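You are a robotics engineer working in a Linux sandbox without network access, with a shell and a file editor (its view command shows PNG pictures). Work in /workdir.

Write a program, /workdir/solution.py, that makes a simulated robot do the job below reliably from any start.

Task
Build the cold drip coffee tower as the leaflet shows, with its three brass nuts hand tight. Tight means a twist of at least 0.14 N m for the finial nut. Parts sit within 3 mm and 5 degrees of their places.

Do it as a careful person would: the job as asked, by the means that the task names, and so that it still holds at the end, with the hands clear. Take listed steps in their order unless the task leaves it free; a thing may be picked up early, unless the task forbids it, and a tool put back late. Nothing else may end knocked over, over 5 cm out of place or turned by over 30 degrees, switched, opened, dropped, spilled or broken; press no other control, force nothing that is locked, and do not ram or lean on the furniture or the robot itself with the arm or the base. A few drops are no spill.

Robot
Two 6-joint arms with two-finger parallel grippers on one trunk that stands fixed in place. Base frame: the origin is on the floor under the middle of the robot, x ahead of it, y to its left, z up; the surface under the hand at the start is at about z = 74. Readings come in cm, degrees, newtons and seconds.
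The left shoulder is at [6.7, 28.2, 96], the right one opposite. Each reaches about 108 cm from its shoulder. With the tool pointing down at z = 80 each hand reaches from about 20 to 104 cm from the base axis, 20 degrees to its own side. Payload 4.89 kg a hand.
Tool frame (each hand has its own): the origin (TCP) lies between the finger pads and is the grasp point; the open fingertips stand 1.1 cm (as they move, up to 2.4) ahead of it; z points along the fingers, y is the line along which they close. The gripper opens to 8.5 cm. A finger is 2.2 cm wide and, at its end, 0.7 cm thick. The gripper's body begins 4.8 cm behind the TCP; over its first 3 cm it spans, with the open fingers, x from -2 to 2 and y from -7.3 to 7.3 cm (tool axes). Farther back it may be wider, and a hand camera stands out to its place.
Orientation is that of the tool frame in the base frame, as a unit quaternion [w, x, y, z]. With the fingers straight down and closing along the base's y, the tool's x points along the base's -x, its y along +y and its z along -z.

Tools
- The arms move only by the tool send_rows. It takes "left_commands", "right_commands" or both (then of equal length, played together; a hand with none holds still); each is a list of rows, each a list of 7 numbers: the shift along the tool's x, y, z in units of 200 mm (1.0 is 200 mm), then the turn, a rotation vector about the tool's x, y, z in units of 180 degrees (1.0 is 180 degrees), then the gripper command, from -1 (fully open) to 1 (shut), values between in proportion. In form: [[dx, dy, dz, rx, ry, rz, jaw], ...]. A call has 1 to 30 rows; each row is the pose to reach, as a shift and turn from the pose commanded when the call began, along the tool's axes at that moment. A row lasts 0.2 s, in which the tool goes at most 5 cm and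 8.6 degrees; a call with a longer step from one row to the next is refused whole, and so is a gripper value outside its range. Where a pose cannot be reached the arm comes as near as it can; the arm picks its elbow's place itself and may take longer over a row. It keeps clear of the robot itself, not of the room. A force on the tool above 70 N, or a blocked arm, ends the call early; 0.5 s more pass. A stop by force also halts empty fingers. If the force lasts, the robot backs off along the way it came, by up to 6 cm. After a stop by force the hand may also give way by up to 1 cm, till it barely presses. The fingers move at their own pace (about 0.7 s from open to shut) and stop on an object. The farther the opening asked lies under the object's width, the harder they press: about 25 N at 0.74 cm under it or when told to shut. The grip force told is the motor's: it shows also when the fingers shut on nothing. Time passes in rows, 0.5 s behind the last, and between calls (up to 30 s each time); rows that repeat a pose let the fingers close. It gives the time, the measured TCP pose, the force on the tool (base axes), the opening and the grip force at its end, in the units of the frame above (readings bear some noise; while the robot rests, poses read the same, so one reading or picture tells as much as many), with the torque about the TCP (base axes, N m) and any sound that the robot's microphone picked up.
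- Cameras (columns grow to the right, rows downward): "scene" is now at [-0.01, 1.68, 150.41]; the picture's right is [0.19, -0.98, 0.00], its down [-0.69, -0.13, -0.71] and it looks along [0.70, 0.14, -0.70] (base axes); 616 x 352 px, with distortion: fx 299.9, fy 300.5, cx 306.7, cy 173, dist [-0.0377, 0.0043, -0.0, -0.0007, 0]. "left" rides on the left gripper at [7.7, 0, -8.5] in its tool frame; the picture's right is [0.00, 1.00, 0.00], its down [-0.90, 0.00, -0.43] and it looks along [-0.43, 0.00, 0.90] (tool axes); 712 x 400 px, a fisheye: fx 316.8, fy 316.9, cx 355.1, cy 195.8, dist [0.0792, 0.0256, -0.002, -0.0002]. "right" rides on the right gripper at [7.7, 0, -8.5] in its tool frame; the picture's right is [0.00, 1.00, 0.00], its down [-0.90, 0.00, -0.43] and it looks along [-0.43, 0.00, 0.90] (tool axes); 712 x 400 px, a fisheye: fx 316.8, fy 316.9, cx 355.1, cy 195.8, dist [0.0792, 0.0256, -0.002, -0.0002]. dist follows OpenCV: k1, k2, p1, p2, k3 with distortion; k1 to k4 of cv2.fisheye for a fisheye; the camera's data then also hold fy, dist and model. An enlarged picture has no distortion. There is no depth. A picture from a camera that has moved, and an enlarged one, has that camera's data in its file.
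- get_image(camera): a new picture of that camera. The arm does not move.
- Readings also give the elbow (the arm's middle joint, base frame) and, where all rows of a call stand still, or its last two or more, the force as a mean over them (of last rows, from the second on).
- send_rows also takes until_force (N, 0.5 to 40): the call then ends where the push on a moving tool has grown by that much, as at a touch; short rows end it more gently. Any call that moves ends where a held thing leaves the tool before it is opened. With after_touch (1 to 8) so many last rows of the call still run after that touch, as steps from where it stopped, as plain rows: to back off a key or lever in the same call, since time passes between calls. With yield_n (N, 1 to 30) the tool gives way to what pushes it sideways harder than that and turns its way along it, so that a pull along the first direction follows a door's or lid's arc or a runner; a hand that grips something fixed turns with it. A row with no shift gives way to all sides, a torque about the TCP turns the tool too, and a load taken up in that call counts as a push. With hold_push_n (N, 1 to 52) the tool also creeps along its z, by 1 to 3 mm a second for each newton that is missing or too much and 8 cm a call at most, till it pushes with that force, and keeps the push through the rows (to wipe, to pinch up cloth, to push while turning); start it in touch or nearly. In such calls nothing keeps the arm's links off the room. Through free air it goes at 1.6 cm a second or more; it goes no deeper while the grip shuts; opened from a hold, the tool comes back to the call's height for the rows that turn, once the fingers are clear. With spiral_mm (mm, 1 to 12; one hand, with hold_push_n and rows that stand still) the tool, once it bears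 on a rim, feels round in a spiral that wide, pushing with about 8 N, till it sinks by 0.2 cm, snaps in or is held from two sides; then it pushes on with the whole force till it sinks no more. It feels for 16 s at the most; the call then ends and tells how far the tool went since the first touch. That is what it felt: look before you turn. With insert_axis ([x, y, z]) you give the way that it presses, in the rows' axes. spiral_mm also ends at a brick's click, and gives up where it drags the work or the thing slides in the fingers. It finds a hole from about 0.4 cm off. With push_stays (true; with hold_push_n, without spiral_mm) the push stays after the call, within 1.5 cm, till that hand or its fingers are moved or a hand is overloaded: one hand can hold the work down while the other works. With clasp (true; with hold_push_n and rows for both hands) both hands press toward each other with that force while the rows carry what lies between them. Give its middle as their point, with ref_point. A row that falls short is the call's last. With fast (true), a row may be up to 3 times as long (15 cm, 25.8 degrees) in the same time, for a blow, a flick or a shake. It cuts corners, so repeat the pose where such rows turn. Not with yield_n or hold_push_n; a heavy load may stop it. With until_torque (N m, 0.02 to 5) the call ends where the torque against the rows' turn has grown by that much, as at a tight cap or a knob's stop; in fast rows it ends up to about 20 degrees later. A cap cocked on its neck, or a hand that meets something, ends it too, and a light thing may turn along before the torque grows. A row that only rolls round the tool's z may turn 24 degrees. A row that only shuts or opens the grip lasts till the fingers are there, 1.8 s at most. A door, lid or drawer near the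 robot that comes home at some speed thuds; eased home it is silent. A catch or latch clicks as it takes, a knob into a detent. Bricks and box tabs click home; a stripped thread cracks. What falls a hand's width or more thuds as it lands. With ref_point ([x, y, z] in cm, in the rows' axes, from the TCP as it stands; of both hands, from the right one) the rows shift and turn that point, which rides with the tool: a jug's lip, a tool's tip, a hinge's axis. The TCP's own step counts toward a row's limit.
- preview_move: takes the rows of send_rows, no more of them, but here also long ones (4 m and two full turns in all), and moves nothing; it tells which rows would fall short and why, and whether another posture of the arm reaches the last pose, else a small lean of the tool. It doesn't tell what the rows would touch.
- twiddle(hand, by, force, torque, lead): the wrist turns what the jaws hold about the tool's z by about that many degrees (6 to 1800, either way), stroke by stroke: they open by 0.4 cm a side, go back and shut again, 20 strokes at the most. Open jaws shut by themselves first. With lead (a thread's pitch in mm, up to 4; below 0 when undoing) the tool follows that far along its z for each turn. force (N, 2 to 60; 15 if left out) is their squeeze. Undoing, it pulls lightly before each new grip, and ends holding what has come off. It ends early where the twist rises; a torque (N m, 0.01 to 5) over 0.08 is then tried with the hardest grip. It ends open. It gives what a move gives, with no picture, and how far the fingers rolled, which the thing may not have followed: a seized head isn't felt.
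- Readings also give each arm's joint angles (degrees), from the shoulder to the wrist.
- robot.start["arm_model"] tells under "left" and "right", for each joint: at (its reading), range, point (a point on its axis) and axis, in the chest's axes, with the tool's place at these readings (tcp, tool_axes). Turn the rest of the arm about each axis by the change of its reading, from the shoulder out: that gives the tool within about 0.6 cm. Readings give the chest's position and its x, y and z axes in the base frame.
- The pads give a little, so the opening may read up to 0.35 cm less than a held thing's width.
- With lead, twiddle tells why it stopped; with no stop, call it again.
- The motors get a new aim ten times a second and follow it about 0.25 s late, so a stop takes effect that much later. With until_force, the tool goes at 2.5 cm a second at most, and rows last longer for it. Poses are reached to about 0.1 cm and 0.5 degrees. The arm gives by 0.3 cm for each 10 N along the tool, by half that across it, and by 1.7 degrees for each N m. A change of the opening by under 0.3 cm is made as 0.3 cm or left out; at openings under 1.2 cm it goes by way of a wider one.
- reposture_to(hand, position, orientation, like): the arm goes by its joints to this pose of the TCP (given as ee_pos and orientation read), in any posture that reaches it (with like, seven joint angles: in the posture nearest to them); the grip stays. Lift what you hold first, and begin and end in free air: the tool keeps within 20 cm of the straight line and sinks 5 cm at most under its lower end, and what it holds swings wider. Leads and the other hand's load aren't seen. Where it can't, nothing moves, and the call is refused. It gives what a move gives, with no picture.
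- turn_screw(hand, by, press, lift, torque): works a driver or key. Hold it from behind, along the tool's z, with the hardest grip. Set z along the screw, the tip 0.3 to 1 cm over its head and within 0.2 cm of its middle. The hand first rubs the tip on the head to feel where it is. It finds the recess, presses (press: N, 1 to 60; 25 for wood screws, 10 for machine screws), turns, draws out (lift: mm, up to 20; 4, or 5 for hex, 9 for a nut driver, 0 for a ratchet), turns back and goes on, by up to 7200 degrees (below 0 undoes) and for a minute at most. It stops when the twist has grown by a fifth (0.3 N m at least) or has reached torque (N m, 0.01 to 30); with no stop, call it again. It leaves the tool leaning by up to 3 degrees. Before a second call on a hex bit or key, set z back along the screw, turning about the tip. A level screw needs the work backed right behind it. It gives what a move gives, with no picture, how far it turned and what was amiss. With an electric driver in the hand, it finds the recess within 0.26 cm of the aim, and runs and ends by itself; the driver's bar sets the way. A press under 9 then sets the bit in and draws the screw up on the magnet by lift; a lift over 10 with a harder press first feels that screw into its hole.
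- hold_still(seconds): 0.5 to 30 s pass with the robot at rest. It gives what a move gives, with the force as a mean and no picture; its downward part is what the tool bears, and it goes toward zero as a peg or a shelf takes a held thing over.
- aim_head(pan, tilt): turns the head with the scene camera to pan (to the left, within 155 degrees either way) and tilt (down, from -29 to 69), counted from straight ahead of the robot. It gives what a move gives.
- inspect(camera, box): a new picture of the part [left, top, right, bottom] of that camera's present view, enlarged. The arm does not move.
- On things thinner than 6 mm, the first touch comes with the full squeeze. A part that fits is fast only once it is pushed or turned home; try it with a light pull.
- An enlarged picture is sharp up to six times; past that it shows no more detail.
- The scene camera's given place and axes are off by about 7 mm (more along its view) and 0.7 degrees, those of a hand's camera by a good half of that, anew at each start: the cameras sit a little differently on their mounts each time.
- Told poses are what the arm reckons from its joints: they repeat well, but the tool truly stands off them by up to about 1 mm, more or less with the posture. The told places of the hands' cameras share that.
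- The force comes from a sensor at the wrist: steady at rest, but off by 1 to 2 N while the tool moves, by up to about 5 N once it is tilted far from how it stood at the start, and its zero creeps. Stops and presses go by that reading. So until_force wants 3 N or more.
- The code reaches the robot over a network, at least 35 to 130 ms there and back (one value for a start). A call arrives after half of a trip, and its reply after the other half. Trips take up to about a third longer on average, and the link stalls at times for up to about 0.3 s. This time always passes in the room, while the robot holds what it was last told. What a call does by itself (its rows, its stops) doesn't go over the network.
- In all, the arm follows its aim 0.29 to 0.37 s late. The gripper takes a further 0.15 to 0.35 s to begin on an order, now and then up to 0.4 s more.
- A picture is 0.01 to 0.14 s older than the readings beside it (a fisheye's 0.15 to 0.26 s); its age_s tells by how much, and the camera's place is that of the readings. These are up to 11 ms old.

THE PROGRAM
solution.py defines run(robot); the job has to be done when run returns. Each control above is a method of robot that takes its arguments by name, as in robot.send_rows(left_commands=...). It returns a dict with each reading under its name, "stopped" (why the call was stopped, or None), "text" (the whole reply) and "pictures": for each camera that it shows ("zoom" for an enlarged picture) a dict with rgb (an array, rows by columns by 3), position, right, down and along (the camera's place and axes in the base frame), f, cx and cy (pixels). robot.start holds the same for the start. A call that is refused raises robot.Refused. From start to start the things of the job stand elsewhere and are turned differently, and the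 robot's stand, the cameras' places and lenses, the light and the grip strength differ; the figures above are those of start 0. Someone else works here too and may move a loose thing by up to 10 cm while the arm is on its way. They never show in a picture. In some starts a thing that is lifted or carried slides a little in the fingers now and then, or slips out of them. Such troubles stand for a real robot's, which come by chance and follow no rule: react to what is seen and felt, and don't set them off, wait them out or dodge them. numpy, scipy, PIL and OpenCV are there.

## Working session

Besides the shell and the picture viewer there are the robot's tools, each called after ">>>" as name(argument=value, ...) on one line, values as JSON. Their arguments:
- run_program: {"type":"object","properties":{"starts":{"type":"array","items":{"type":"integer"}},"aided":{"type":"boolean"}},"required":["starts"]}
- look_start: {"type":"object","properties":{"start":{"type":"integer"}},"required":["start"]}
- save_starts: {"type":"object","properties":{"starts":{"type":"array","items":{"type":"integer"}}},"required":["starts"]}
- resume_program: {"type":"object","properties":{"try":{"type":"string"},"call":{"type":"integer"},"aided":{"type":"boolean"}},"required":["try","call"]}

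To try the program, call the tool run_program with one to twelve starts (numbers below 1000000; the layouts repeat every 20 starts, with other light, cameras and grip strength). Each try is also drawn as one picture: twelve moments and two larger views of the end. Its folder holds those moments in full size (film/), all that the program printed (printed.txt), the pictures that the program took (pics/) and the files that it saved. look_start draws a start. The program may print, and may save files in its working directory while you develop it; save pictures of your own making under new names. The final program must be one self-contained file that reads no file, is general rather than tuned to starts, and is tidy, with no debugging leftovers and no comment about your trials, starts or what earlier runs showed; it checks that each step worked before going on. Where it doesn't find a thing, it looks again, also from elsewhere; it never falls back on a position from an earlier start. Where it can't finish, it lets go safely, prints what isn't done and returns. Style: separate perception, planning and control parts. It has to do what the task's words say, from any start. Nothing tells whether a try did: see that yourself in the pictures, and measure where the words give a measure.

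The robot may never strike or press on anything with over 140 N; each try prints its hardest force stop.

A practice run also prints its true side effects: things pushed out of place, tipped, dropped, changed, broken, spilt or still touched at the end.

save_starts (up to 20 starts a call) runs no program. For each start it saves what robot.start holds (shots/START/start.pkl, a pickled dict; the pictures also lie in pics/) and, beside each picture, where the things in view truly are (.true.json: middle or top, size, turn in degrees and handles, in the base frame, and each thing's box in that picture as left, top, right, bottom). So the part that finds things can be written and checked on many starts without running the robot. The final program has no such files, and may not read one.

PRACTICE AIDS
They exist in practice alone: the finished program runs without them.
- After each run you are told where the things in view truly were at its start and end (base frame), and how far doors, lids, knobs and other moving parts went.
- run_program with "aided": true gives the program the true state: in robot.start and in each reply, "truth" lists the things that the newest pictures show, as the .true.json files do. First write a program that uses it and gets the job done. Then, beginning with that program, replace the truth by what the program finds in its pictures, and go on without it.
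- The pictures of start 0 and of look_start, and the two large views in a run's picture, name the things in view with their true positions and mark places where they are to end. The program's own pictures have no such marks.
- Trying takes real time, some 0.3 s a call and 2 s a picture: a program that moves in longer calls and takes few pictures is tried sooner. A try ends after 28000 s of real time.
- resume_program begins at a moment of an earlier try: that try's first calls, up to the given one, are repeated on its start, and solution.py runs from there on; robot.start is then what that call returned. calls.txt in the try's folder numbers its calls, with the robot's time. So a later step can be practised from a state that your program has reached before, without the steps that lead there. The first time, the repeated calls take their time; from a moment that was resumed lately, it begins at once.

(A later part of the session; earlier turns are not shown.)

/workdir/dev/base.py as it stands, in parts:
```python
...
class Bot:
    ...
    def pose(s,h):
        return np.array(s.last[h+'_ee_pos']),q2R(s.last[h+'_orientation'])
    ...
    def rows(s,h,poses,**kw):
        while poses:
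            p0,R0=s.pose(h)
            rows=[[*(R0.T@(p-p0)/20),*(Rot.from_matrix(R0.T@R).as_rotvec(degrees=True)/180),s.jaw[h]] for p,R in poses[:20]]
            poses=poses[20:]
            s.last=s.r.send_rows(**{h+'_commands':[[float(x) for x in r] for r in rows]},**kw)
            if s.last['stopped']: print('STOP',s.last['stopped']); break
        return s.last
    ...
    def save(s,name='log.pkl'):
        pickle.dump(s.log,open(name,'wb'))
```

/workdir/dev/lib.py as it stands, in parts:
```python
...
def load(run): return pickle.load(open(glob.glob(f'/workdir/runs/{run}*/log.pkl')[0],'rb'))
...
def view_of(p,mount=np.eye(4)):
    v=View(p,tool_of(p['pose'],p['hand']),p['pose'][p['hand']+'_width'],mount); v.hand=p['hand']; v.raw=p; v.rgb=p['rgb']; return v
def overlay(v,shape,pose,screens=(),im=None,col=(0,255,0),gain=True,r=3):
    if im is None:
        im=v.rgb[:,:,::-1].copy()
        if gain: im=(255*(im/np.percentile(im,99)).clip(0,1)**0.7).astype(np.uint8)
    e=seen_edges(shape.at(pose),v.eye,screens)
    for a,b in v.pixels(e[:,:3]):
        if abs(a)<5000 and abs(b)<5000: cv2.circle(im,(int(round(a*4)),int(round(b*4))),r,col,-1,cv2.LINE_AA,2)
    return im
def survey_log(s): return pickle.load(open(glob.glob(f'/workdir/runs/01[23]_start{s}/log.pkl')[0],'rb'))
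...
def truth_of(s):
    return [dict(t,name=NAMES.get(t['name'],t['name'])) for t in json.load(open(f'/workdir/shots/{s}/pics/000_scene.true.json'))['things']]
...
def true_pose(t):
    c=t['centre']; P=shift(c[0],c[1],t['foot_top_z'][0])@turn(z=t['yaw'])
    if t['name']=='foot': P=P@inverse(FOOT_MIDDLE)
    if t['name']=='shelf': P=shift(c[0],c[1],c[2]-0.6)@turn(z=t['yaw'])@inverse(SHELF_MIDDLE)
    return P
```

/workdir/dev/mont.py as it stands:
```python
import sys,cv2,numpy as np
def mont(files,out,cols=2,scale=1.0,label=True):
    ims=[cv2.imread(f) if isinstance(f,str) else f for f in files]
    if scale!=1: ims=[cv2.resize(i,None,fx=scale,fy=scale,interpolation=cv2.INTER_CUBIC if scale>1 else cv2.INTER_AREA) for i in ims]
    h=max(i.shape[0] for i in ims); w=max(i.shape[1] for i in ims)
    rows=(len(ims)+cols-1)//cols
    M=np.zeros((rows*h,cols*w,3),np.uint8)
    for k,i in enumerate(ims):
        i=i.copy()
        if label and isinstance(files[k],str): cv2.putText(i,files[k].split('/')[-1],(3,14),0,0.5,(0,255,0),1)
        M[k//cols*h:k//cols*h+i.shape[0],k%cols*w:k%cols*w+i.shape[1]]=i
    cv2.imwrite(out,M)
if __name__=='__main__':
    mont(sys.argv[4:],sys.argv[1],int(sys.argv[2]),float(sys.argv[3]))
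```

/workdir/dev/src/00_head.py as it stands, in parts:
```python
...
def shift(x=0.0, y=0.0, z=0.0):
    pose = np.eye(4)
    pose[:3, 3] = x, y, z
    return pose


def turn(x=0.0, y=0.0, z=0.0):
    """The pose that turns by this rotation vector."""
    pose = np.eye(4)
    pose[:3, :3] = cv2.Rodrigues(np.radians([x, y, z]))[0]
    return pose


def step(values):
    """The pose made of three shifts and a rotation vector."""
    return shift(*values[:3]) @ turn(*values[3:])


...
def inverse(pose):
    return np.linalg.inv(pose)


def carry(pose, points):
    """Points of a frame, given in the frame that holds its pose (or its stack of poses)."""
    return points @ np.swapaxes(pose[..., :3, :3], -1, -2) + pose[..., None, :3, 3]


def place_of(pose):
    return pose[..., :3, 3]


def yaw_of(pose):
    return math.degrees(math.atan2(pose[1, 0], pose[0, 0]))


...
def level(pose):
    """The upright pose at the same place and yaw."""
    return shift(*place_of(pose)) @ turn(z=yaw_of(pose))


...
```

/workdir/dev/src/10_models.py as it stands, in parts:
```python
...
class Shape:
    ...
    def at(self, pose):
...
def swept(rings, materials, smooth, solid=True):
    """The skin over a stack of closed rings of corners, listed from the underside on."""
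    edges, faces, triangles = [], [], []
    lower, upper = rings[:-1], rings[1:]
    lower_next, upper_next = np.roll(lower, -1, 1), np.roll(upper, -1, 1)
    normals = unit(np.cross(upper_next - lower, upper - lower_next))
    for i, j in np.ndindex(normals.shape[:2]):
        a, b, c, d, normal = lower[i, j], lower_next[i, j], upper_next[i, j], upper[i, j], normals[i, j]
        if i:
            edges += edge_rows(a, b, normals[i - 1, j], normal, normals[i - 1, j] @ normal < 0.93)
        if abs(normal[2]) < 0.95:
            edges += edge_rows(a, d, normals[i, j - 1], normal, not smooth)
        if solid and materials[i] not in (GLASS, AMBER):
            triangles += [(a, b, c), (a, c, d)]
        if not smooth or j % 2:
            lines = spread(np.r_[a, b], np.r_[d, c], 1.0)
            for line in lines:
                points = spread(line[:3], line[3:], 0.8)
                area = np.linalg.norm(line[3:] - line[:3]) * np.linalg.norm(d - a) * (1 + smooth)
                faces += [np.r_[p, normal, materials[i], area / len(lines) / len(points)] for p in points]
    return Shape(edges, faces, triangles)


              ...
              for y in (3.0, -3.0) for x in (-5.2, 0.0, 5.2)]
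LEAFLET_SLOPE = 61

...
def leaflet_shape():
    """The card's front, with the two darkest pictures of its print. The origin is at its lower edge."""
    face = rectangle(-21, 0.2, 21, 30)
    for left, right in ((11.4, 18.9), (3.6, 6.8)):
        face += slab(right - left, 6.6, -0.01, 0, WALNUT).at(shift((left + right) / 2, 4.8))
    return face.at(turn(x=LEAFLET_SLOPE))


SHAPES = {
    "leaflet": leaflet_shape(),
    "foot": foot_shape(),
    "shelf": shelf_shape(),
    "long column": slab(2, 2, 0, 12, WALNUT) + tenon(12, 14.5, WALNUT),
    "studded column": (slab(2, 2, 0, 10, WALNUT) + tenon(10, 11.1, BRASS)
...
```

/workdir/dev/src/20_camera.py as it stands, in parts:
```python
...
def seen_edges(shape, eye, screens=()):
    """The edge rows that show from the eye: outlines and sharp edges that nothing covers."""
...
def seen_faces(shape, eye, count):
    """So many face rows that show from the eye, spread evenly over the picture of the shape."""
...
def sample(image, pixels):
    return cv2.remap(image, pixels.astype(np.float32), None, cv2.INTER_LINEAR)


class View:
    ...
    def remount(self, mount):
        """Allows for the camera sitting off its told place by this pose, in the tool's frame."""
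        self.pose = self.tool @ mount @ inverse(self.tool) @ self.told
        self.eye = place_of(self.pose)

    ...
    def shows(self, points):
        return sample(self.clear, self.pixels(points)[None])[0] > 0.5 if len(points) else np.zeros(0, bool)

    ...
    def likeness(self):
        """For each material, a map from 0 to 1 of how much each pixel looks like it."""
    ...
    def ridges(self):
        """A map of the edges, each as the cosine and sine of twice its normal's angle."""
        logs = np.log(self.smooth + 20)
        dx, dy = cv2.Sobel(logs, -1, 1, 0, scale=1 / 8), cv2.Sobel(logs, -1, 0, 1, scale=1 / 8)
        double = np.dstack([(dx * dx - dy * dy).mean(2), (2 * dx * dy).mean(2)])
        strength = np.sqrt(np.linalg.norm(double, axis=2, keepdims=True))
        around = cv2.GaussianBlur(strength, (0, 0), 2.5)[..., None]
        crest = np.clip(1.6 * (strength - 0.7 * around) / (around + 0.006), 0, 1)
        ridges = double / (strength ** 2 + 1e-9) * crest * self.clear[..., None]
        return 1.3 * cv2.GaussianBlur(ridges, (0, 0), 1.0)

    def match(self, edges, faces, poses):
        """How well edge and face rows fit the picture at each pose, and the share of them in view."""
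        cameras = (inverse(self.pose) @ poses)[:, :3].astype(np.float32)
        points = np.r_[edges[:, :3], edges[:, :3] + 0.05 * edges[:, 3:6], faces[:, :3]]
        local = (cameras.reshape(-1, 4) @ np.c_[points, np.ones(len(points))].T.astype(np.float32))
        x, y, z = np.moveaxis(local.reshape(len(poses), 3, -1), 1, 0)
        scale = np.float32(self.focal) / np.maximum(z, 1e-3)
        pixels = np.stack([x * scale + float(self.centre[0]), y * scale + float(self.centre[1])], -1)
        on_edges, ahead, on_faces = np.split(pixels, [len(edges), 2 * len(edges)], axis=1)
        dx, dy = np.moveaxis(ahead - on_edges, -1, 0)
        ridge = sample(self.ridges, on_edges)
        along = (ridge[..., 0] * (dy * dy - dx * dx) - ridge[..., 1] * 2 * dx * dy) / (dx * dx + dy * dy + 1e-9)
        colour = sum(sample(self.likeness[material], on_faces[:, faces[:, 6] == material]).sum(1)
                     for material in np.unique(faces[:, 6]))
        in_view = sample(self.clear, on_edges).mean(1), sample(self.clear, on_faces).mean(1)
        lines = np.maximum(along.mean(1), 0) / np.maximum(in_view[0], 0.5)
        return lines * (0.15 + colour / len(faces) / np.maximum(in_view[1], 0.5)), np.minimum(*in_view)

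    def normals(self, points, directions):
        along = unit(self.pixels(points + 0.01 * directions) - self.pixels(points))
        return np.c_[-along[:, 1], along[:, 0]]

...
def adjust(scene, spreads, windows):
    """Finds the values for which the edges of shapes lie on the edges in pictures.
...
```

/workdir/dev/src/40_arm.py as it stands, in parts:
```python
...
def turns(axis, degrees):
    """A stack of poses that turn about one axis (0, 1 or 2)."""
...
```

View /tmp/a.png

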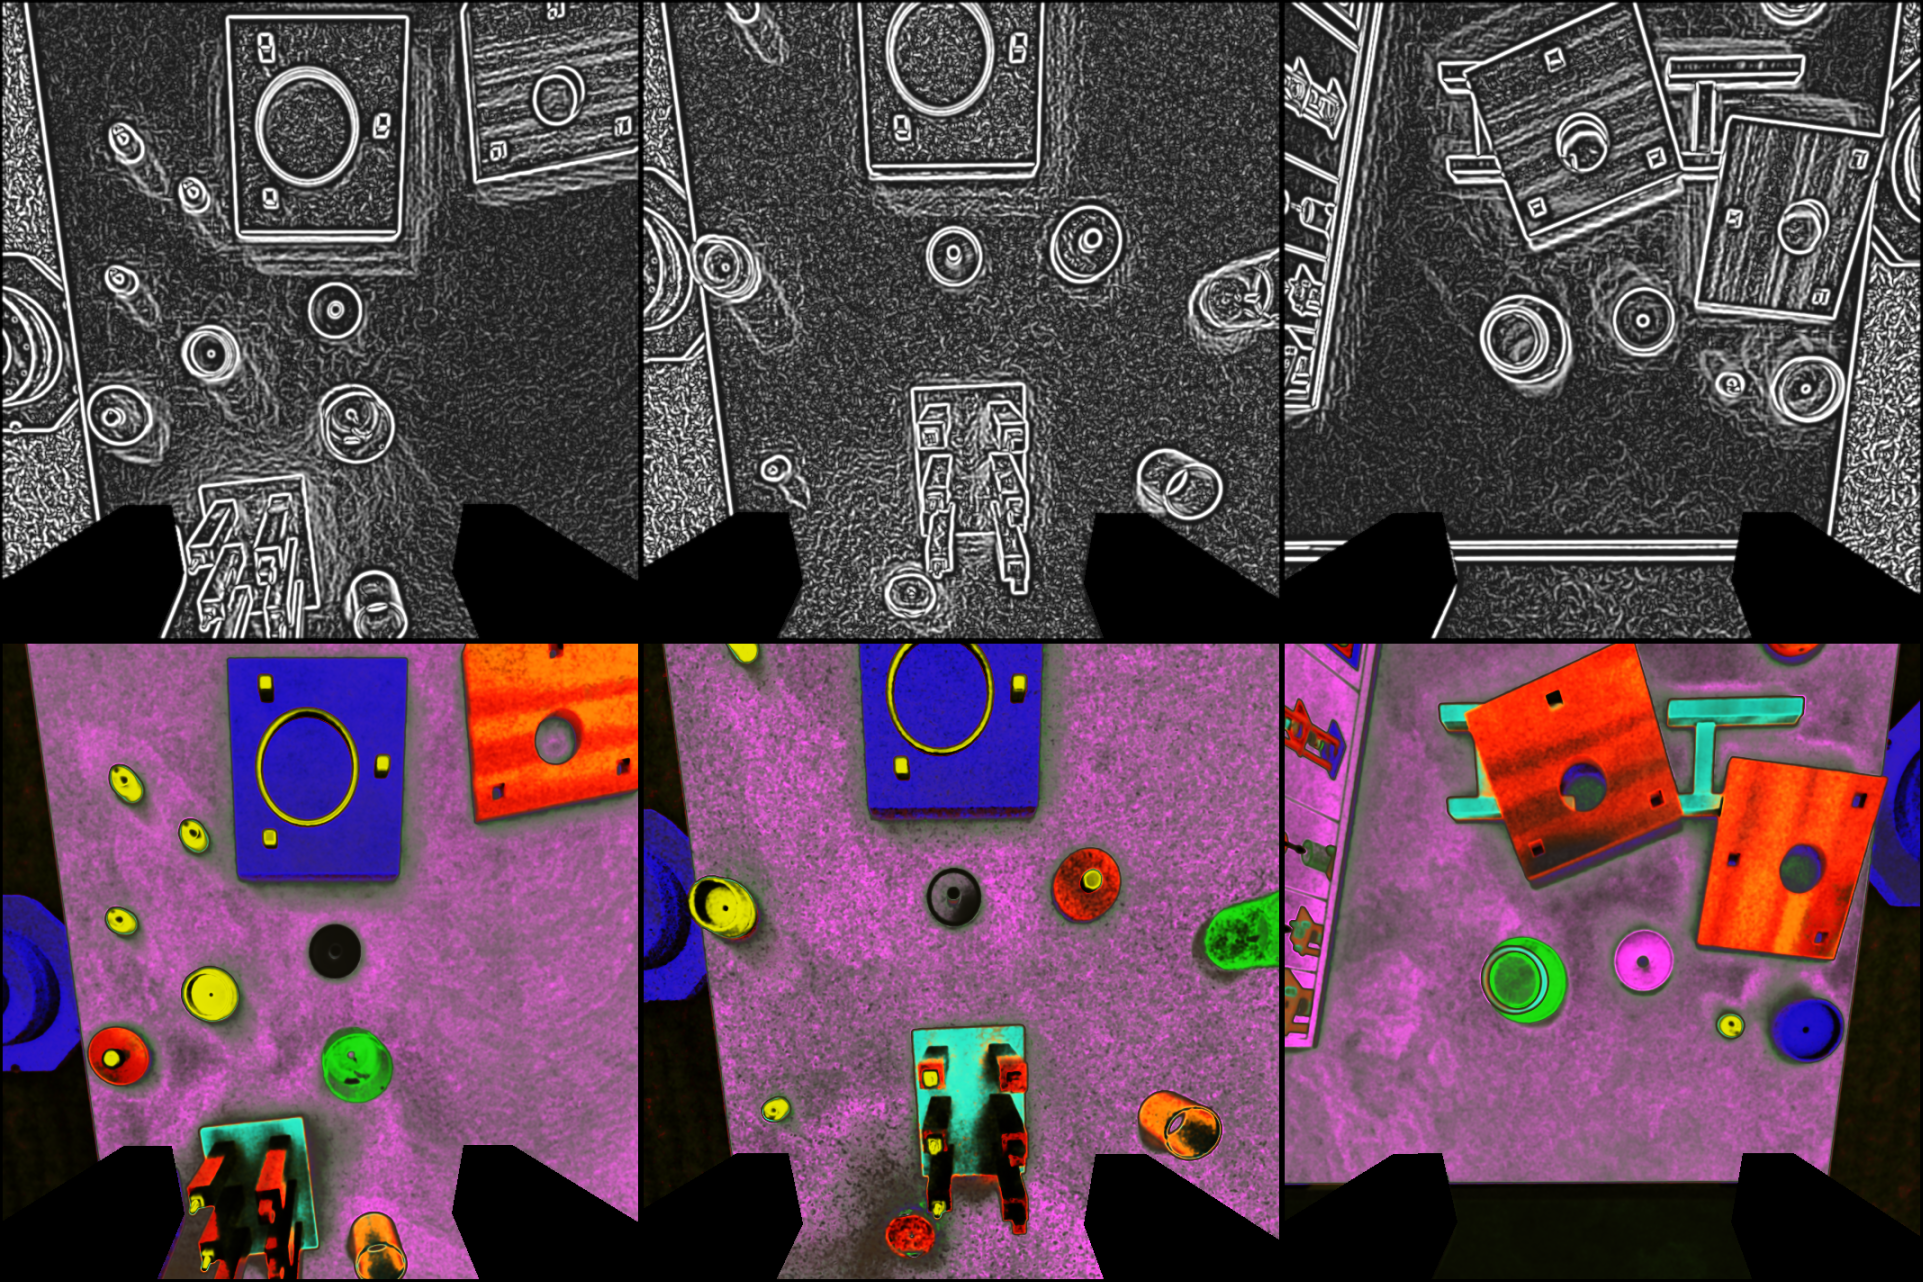

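```bash
cd /workdir; python3 - <<'E'
p='dev/src/20_camera.py'; s=open(p).read()
a=s.index('    def match(self'); b=s.index('    def normals(self')
s=s[:a]+'''    def traced(self, points, poses):
        """The pixels of a shape's points at each of a stack of poses."""
        cameras = (inverse(self.pose) @ poses)[:, :3].astype(np.float32)
        local = cameras.reshape(-1, 4) @ np.c_[points, np.ones(len(points))].T.astype(np.float32)
        x, y, z = np.moveaxis(local.reshape(len(poses), 3, -1), 1, 0)
        scale = np.float32(self.focal) / np.maximum(z, 1e-3)
        return np.stack([x * scale + float(self.centre[0]), y * scale + float(self.centre[1])], -1)

    def colour_match(self, faces, poses):
        """How well the faces' materials fit the picture at each pose, and the share of them in view."""
        pixels = self.traced(faces[:, :3], poses)
        fit = sum(sample(self.likeness[material], pixels[:, faces[:, 6] == material]).sum(1)
                  for material in np.unique(faces[:, 6])) / len(faces)
        in_view = sample(self.clear, pixels).mean(1)
        return fit / np.maximum(in_view, 0.5), in_view

    def match(self, edges, faces, poses):
        """How well edges and faces together fit the picture at each pose, and the share in view."""
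        pixels = self.traced(edges[:, :3], poses)
        dx, dy = np.moveaxis(self.traced(edges[:, :3] + 0.05 * edges[:, 3:6], poses) - pixels, -1, 0)
        ridge = sample(self.ridges, pixels)
        along = (ridge[..., 0] * (dy * dy - dx * dx) - ridge[..., 1] * 2 * dx * dy) / (dx * dx + dy * dy + 1e-9)
        lines = np.maximum(along.mean(1), 0) / np.maximum(sample(self.clear, pixels).mean(1), 0.5)
        colour, in_view = self.colour_match(faces, poses)
        return lines * (0.15 + colour), in_view

'''+s[b:]
s=s.replace("(around + 0.006)","(around + 0.009)")
open(p,'w').write(s)
p='dev/src/10_models.py'; s=open(p).read()
s=s.replace('''The origin is at its lower edge."""''','''The origin is under the larger."""''').replace("return face.at(turn(x=LEAFLET_SLOPE))","return face.at(LEAFLET_FACE)").replace("LEAFLET_SLOPE = 61","LEAFLET_FACE = shift(-15, -2.3) @ turn(x=61)")
open(p,'w').write(s)
E
cat > dev/src/30_find.py <<'E'


ANGULAR = ("foot", "shelf", "rack", "leaflet", "long column", "studded column")
STOCK = {"foot": 1, "rack": 1, "shelf": 2, "leaflet": 1, "carafe": 1, "funnel": 1, "filter holder": 1,
         "filter disc": 1, "barrel": 1, "spreader": 1, "nut": 3, "valve": 1, "water glass": 1, "lid": 1}
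REST_HEIGHT = 1.4


@dataclass
class Sighting:
    kind: str
    pose: np.ndarray
    score: float


def thinned(rows, count):
    return rows[np.linspace(0, len(rows) - 1, min(count, len(rows))).astype(int)]


def pose_grid(xs, ys, z=0.0):
    poses = np.zeros((len(xs), len(ys), 4, 4)) + shift(z=z)
    poses[..., 0, 3], poses[..., 1, 3] = np.meshgrid(xs, ys, indexing="ij")
    return poses


def in_batches(function, poses, size=4000):
    return np.concatenate([function(poses[k:k + size]) for k in range(0, len(poses), size)])


def summits(scores, width, least):
    """Where a map is highest within so many cells."""
    return (scores >= cv2.dilate(scores, np.ones((width, width)))) & (scores > least)


def guesses(view, kind, xs, ys):
    """The likeliest standing poses of a kind of thing on a grid of places, by one picture."""
    shape, overhead = SHAPES[kind], np.array([0.0, 0.0, 45.0])
    edges, faces = thinned(seen_edges(shape, overhead), 90 if kind in ANGULAR else 48), seen_faces(shape, overhead, 20)
    grid = pose_grid(xs, ys, TABLE_Z + (REST_HEIGHT - 0.3 if kind == "shelf" else 0))
    worth = sample(view.clear, view.pixels(place_of(grid))) > 0.5
    if kind in ANGULAR and worth.any():
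        colour = np.zeros(worth.shape, np.float32)
        colour[worth] = in_batches(lambda poses: view.colour_match(faces, poses)[0], grid[worth])
        worth &= cv2.dilate(summits(colour, 25, 0.3).astype(np.uint8), np.ones((11, 11))) > 0
    if not worth.any():
        return []
    yaws = np.arange(0, 360, 4) if kind in ANGULAR else np.zeros(1)
    poses = (grid[worth][:, None] @ turns(2, yaws)).reshape(-1, 4, 4)
    scores = in_batches(lambda poses: view.match(edges, faces, poses)[0], poses)
    found = []
    while len(found) < (10 if kind in ANGULAR else 6) and scores.max() > 0.07:
        best = poses[scores.argmax()]
        found.append(Sighting(kind, best, scores.max()))
        scores[alike(poses, best)] = 0
    return found


def alike(poses, pose):
    return (np.linalg.norm(place_of(poses) - place_of(pose), axis=-1) < 1.8) & (poses[..., :3, 0] @ pose[:3, 0] > 0.9)


def weighed(views, kind, pose):
    """Rates a guess by every picture that shows it, each allowed to be a little off."""
    offsets, yaws = np.linspace(-0.9, 0.9, 13), (-4, -2, 0, 2, 4) if kind in ANGULAR else (0,)
    nearby = (pose_grid(offsets, offsets)[:, :, None] @ turns(2, yaws)).reshape(-1, 4, 4)
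    scores, weights, poses = [0.0], [0.1], [pose]
    for view in views:
        if view.shows(carry(pose, thinned(SHAPES[kind].faces, 20)[:, :3])).mean() > 0.4:
            eye = carry(inverse(pose), view.eye[None])[0]
            edges, faces = thinned(seen_edges(SHAPES[kind], eye), 160), seen_faces(SHAPES[kind], eye, 40)
            score, in_view = view.match(edges, faces, pose @ nearby)
            best = score.argmax()
            scores.append(score[best])
            weights.append(in_view[best] ** 2)
            poses.append(pose @ nearby[best])
    trust = np.array(weights) * np.array(scores) ** 2 + 1e-9
    return Sighting(kind, level(np.average(poses, axis=0, weights=trust)), np.average(scores, weights=weights))


def sightings(views, kind, low, high):
    """Every place between two corners on the table where a kind of thing may stand, best first."""
    xs, ys = (np.arange(a, b, 0.4 if kind in ANGULAR else 0.3) for a, b in zip(low, high))
    kept = []
    for guess in sorted((g for view in views for g in guesses(view, kind, xs, ys)), key=lambda g: -g.score):
        if len(kept) < 6 + 4 * STOCK.get(kind, 1) and not any(alike(guess.pose, other.pose) for other in kept):
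            kept.append(guess)
    return sorted((weighed(views, kind, guess.pose) for guess in kept), key=lambda s: -s.score)
E
cat > /tmp/t.py <<'E'
exec(open('/workdir/dev/lib.py').read())
s=int(sys.argv[1]); vs=[view_of(p) for p in survey_log(s)]; T=truth_of(s)
for kind in STOCK:
    t=time.time(); S=sightings(vs,kind,(54,-60),(122,82))
    print(kind,round(time.time()-t,1),[(round(a.score,2),*place_of(a.pose)[:2].round(1).tolist(),round(yaw_of(a.pose))) for a in S[:5]],'TRUE',[(*place_of(true_pose(t))[:2].round(1).tolist(),t['yaw']) for t in T if t['name']==kind])
E
python3 /tmp/t.py 17 | sed 's/np.float64//g'
```

```text
foot 1.7 [((0.63), 81.1, 3.3, -90), ((0.32), 81.3, 3.5, -180), ((0.32), 81.3, 3.2, 0), ((0.31), 83.1, 3.2, 90), ((0.28), 81.3, 3.2, 92)] TRUE [(81.6, 3.4, -89.0)]
rack 1.3 [((0.16), 84.7, -30.8, -88), ((0.14), 84.4, -31.3, 93), ((0.08), 82.5, -29.1, -175), ((0.07), 84.2, -28.7, 91), ((0.07), 84.7, -31.3, -76)] TRUE []
shelf 1.3 [((0.67), 85.5, 23.8, -94), ((0.55), 68.9, 30.1, 106), ((0.47), 88.5, 23.6, 86), ((0.39), 66.1, 29.3, -74), ((0.3), 67.3, 28.0, 17)] TRUE [(69.5, 30.0, 107.0), (86.0, 23.8, -94.0)]
leaflet 2.8 [((0.3), 107.7, 19.3, -86), ((0.18), 62.4, 30.4, -90), ((0.17), 63.8, 30.8, -100), ((0.14), 62.5, 33.3, -102), ((0.14), 73.3, 32.8, -32)] TRUE []
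carafe 0.9 [((0.47), 94.3, 39.0, 0), ((0.18), 93.6, 38.4, 0), ((0.1), 109.7, -16.1, 0), ((0.06), 79.3, -44.6, 0), ((0.06), 107.6, -15.5, 0)] TRUE [(94.7, 38.8, 153.0)]
funnel 0.9 [((0.32), 83.5, 35.4, 0), ((0.24), 82.8, 36.3, 0), ((0.13), 106.2, 36.8, 0), ((0.12), 106.9, 26.8, 0), ((0.12), 108.3, 16.7, 0)] TRUE [(82.8, 35.8, -4.0)]
filter holder 0.9 [((0.58), 71.2, 45.2, 0), ((0.22), 54.3, 15.9, 0), ((0.22), 82.3, 3.5, 0), ((0.21), 80.2, 2.7, 0), ((0.16), 77.5, 9.2, 0)] TRUE [(71.7, 45.1, -179.0)]
filter disc 0.8 [((0.35), 83.3, -10.9, 0), ((0.31), 82.4, 35.9, 0), ((0.19), 107.0, 21.5, 0), ((0.18), 94.4, 12.6, 0), ((0.18), 107.5, 16.4, 0)] TRUE [(82.7, -11.4, -69.0)]
barrel 0.9 [((0.42), 105.3, -32.5, 0), ((0.14), 103.2, -33.0, 0), ((0.08), 94.8, 38.9, 0), ((0.08), 78.4, -44.3, 0), ((0.07), 101.7, -31.8, 0)] TRUE [(104.7, -32.5, -59.0)]
spreader 0.9 [((0.44), 82.5, -11.7, 0), ((0.43), 82.4, 36.0, 0), ((0.2), 78.4, -45.8, 0), ((0.18), 106.2, 36.9, 0), ((0.15), 106.9, 26.1, 0)] TRUE [(77.9, -45.9, 67.0)]
nut 0.8 [((0.64), 94.3, 12.6, 0), ((0.58), 64.7, 8.0, 0), ((0.43), 63.7, -32.0, 0), ((0.26), 60.8, -12.7, 0), ((0.19), 94.6, -10.9, 0)] TRUE []
valve 0.9 [((0.47), 61.4, -12.9, 0), ((0.21), 62.4, -13.1, 0), ((0.1), 82.4, -11.8, 0), ((0.08), 82.9, -12.1, 0), ((0.08), 94.3, 12.6, 0)] TRUE [(62.1, -12.6, 101.0)]
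water glass 0.9 [((0.33), 107.9, -15.6, 0), ((0.23), 106.8, -15.3, 0), ((0.19), 93.7, 38.0, 0), ((0.18), 95.0, 40.0, 0), ((0.15), 92.8, 39.7, 0)] TRUE []
lid 0.9 [((0.54), 94.4, -10.7, 0), ((0.14), 63.2, 28.5, 0), ((0.14), 77.6, -45.9, 0), ((0.13), 91.6, 23.4, 0), ((0.13), 83.7, 28.8, 0)] TRUE []
```

```bash
cd /workdir; cat > /tmp/t.py <<'E'
exec(open('/workdir/dev/lib.py').read())
L=load('007'); M=dict(zip(HANDS,np.load('dev/cal1.npy')))
T={t['name']:true_pose(t) for t in truth_of(1)}; T['lid']=shift(63.6,-20,74); T['nut']=shift(67.7,17.6,74)
ims=[]
for kind,i in [('carafe',0),('funnel',5),('filter holder',10),('filter disc',15),('nut',20),('barrel',25),('spreader',30),('valve',35),('lid',40)]:
    vs=[view_of(L[j],M[L[j]['hand']]) for j in (i,i+1)]
    x,sh=adjust(lambda x:[(v,SHAPES[kind],T[kind]@shift(*x),()) for v in vs],[1,1],[0.8,0.4,0.2,0.1]); print(kind,x,sh)
    if kind in ('funnel','filter disc','spreader','nut'):
      for v in vs: ims.append(overlay(v,SHAPES[kind],T[kind]@shift(*x),r=5))
mont(ims,'/tmp/a.png',4,0.68)
E
python3 /tmp/t.py
```

```text
carafe [0.155 0.001] 0.45108695652173914
funnel [0.097 0.089] 0.3210332103321033
filter holder [ 0.053 -0.113] 0.34331337325349304
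filter disc [-0.041  0.173] 0.5263157894736842
nut [ 0.433 -0.029] 0.23873873873873874
barrel [ 0.021 -0.124] 0.4114285714285714
spreader [0.038 0.052] 0.2978723404255319
valve [-0.014  0.091] 0.41014799154334036
lid [0.462 0.25 ] 0.2703296703296703
```

View /tmp/a.png

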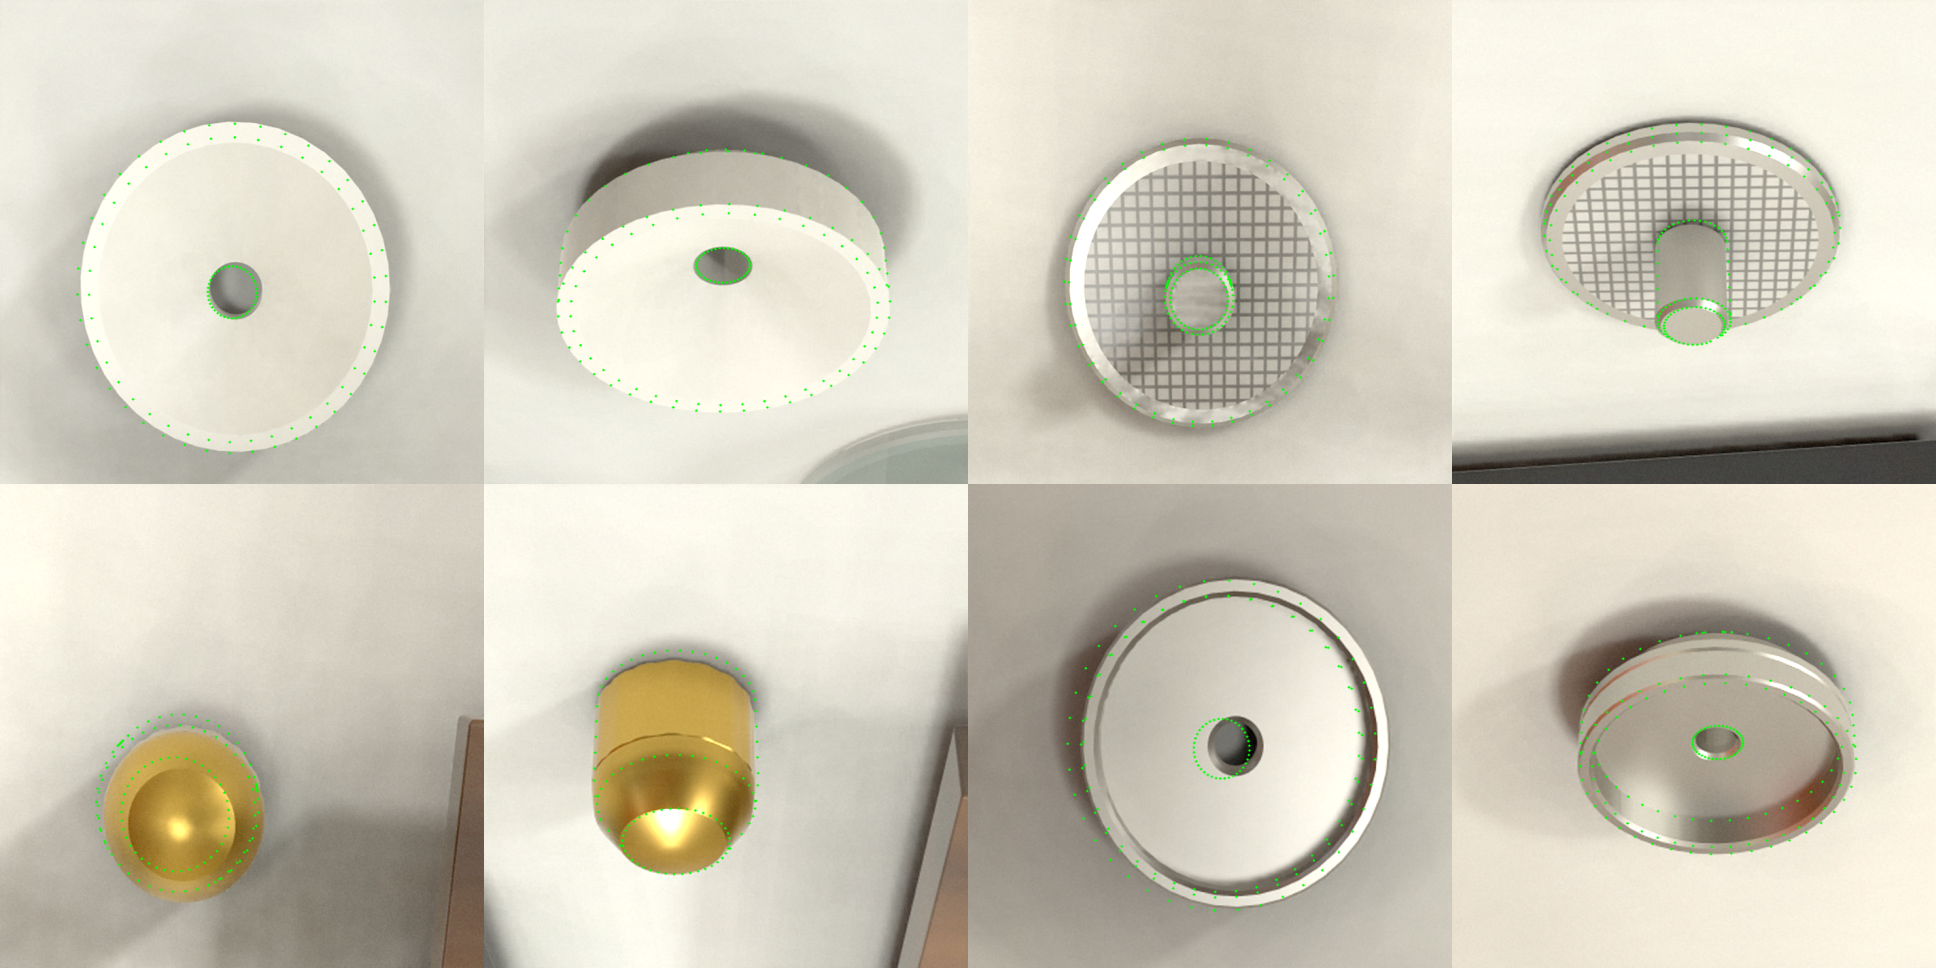

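```bash
cd /workdir; python3 - <<'E'
p='dev/src/10_models.py'; s=open(p).read()
s=s.replace('''        if i:
            edges +=''','''        if i and j % max(1, round(0.2 / max(np.linalg.norm(b - a), 0.02))) == 0:
            edges +=''')
open(p,'w').write(s)
E
cat > /tmp/cal.py <<'E'
exec(open('/workdir/dev/lib.py').read())
L=load('006'); vs=[view_of(p) for p in L if p['tag']=='foot']
P0=true_pose(truth_of(1)[0])
def scene(x):
    m={'left':step(x[:6]),'right':step(x[6:12])}
    for v in vs: v.remount(m[v.hand])
    P=P0@shift(*x[12:15])@turn(z=x[15])
    return [(v,SHAPES['foot'],P,()) for v in vs]
x,sh=adjust(scene,[.4,.4,.4,.7,.7,.7]*2+[1,1,0.05,3],[1.0,0.6,0.4,0.25,0.15,0.1,0.07]); print(x[:6],x[6:12],x[12:],sh)
np.save('/workdir/dev/cal1.npy',np.array([step(x[:6]),step(x[6:12])]))
S=scene(x); P=S[0][2]
for v,shp,P,_ in S:
    y,s2=adjust(lambda y:[(v,shp,P@shift(y[0],y[1])@turn(z=y[2]),())],[1,1,3],[0.2,0.1,0.07]); print(v.hand,(v.eye-place_of(P)).round(0),round(yaw_of(v.tool)),y,round(s2,2))
ims=[overlay(vs[i],SHAPES['foot'],P,r=3) for i in (0,4,13)]
mont([cv2.resize(ims[1][150:560,60:640],None,fx=1.6,fy=1.6),cv2.resize(ims[2][150:560,60:640],None,fx=1.6,fy=1.6)],'/tmp/a.png',2)
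E
python3 /tmp/cal.py
```

```text
[ 0.305  0.101 -0.14  -0.383  0.014  1.064] [-0.195 -0.336 -0.039 -0.115  0.23   1.074] [ 0.105  0.08   0.047 -0.237] 0.7567165764043751
left [ 5.  7. 31.] 30 [ 0.007 -0.019  0.067] 0.89
left [-1. 11. 31.] 80 [ 0.007 -0.034  0.103] 0.81
left [-9.  8. 31.] 145 [-0.001 -0.013  0.101] 0.86
left [-8. -2. 31.] -140 [-0.006 -0.018  0.134] 0.83
left [-1. -5. 31.] -80 [ 0.008 -0.055  0.121] 0.81
left [-7.  5. 24.] 150 [-0.008 -0.006  0.099] 0.86
left [-16.  10.  20.] 150 [0.022 0.014 0.077] 0.75
left [-18.   1.  33.] 180 [ 0.028 -0.038  0.134] 0.78
left [ 0. 20. 25.] 90 [ 0.008 -0.025 -0.13 ] 0.65
right [-3.  2. 33.] 80 [-0.019  0.018 -0.084] 0.85
right [-11.  -2.  33.] 150 [-0.016 -0.004 -0.102] 0.84
right [-10. -10.  32.] -145 [ 0.022  0.05  -0.13 ] 0.79
right [ -3. -12.  33.] -80 [ 0.024  0.    -0.173] 0.77
right [ 2. -9. 33.] -30 [ 0.011  0.035 -0.076] 0.8
right [-11.  -6.  24.] -150 [-0.061  0.019 -0.044] 0.82
right [-17.  -9.  22.] -150 [-0.014  0.046 -0.043] 0.68
right [-18.   1.  33.] 180 [-0.097  0.022 -0.159] 0.77
```

View /tmp/a.png

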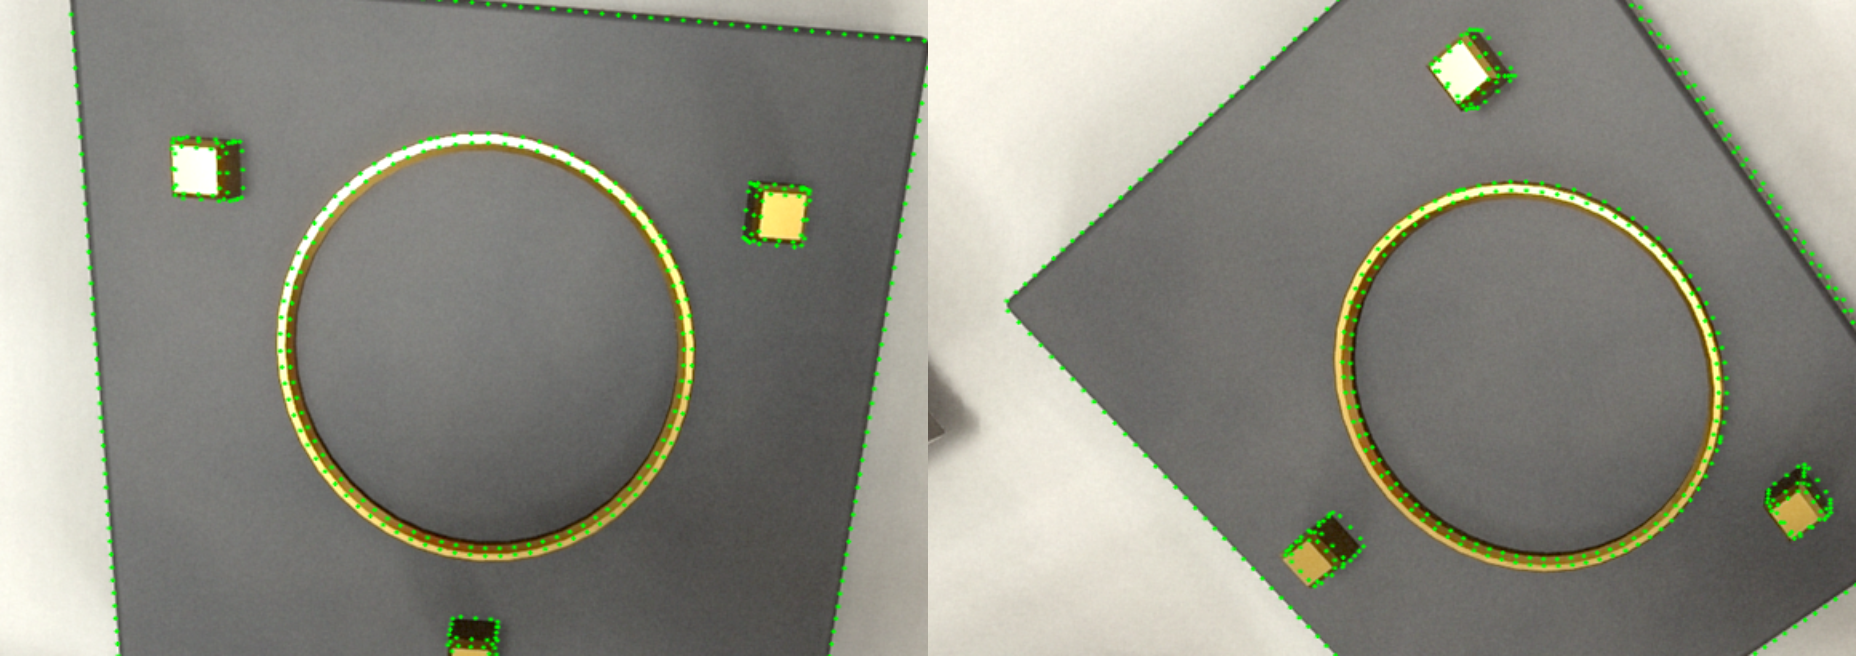

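```bash
cd /workdir; cat >> /tmp/cal.py <<'E'
ims=[]
for i,c in ((6,(8,8.3,1.5)),(6,(-8,-6.3,1.5)),(6,(-5.41,-3.1,2.5)),(15,(8,-6.3,1.5)),(15,(-8,8.3,1.5)),(15,(-8,-6.3,1.5)),(15,(-4,0,2.3)),(15,(4,0,2.3))):
    v=vs[i]; u,w=v.pixels(carry(P,np.array([c]))[0]).astype(int)
    im=v.rgb[:,:,::-1]; im=(255*(im/np.percentile(im,99)).clip(0,1)**0.6).astype(np.uint8); k=5
    x0,y0=np.clip(u-48,0,616),np.clip(w-48,0,616)
    cr=cv2.resize(im[y0:y0+96,x0:x0+96],None,fx=k,fy=k,interpolation=cv2.INTER_CUBIC)
    e=seen_edges(SHAPES['foot'].at(P),v.eye)
    for a,b in (v.pixels(e[:,:3])-(x0,y0)+0.5)*k-0.5: cv2.circle(cr,(int(a),int(b)),2,(0,255,0),-1)
    ims.append(cr)
mont(ims,'/tmp/a.png',4)
E
python3 /tmp/cal.py >/dev/null
```

```text
(no output)
```

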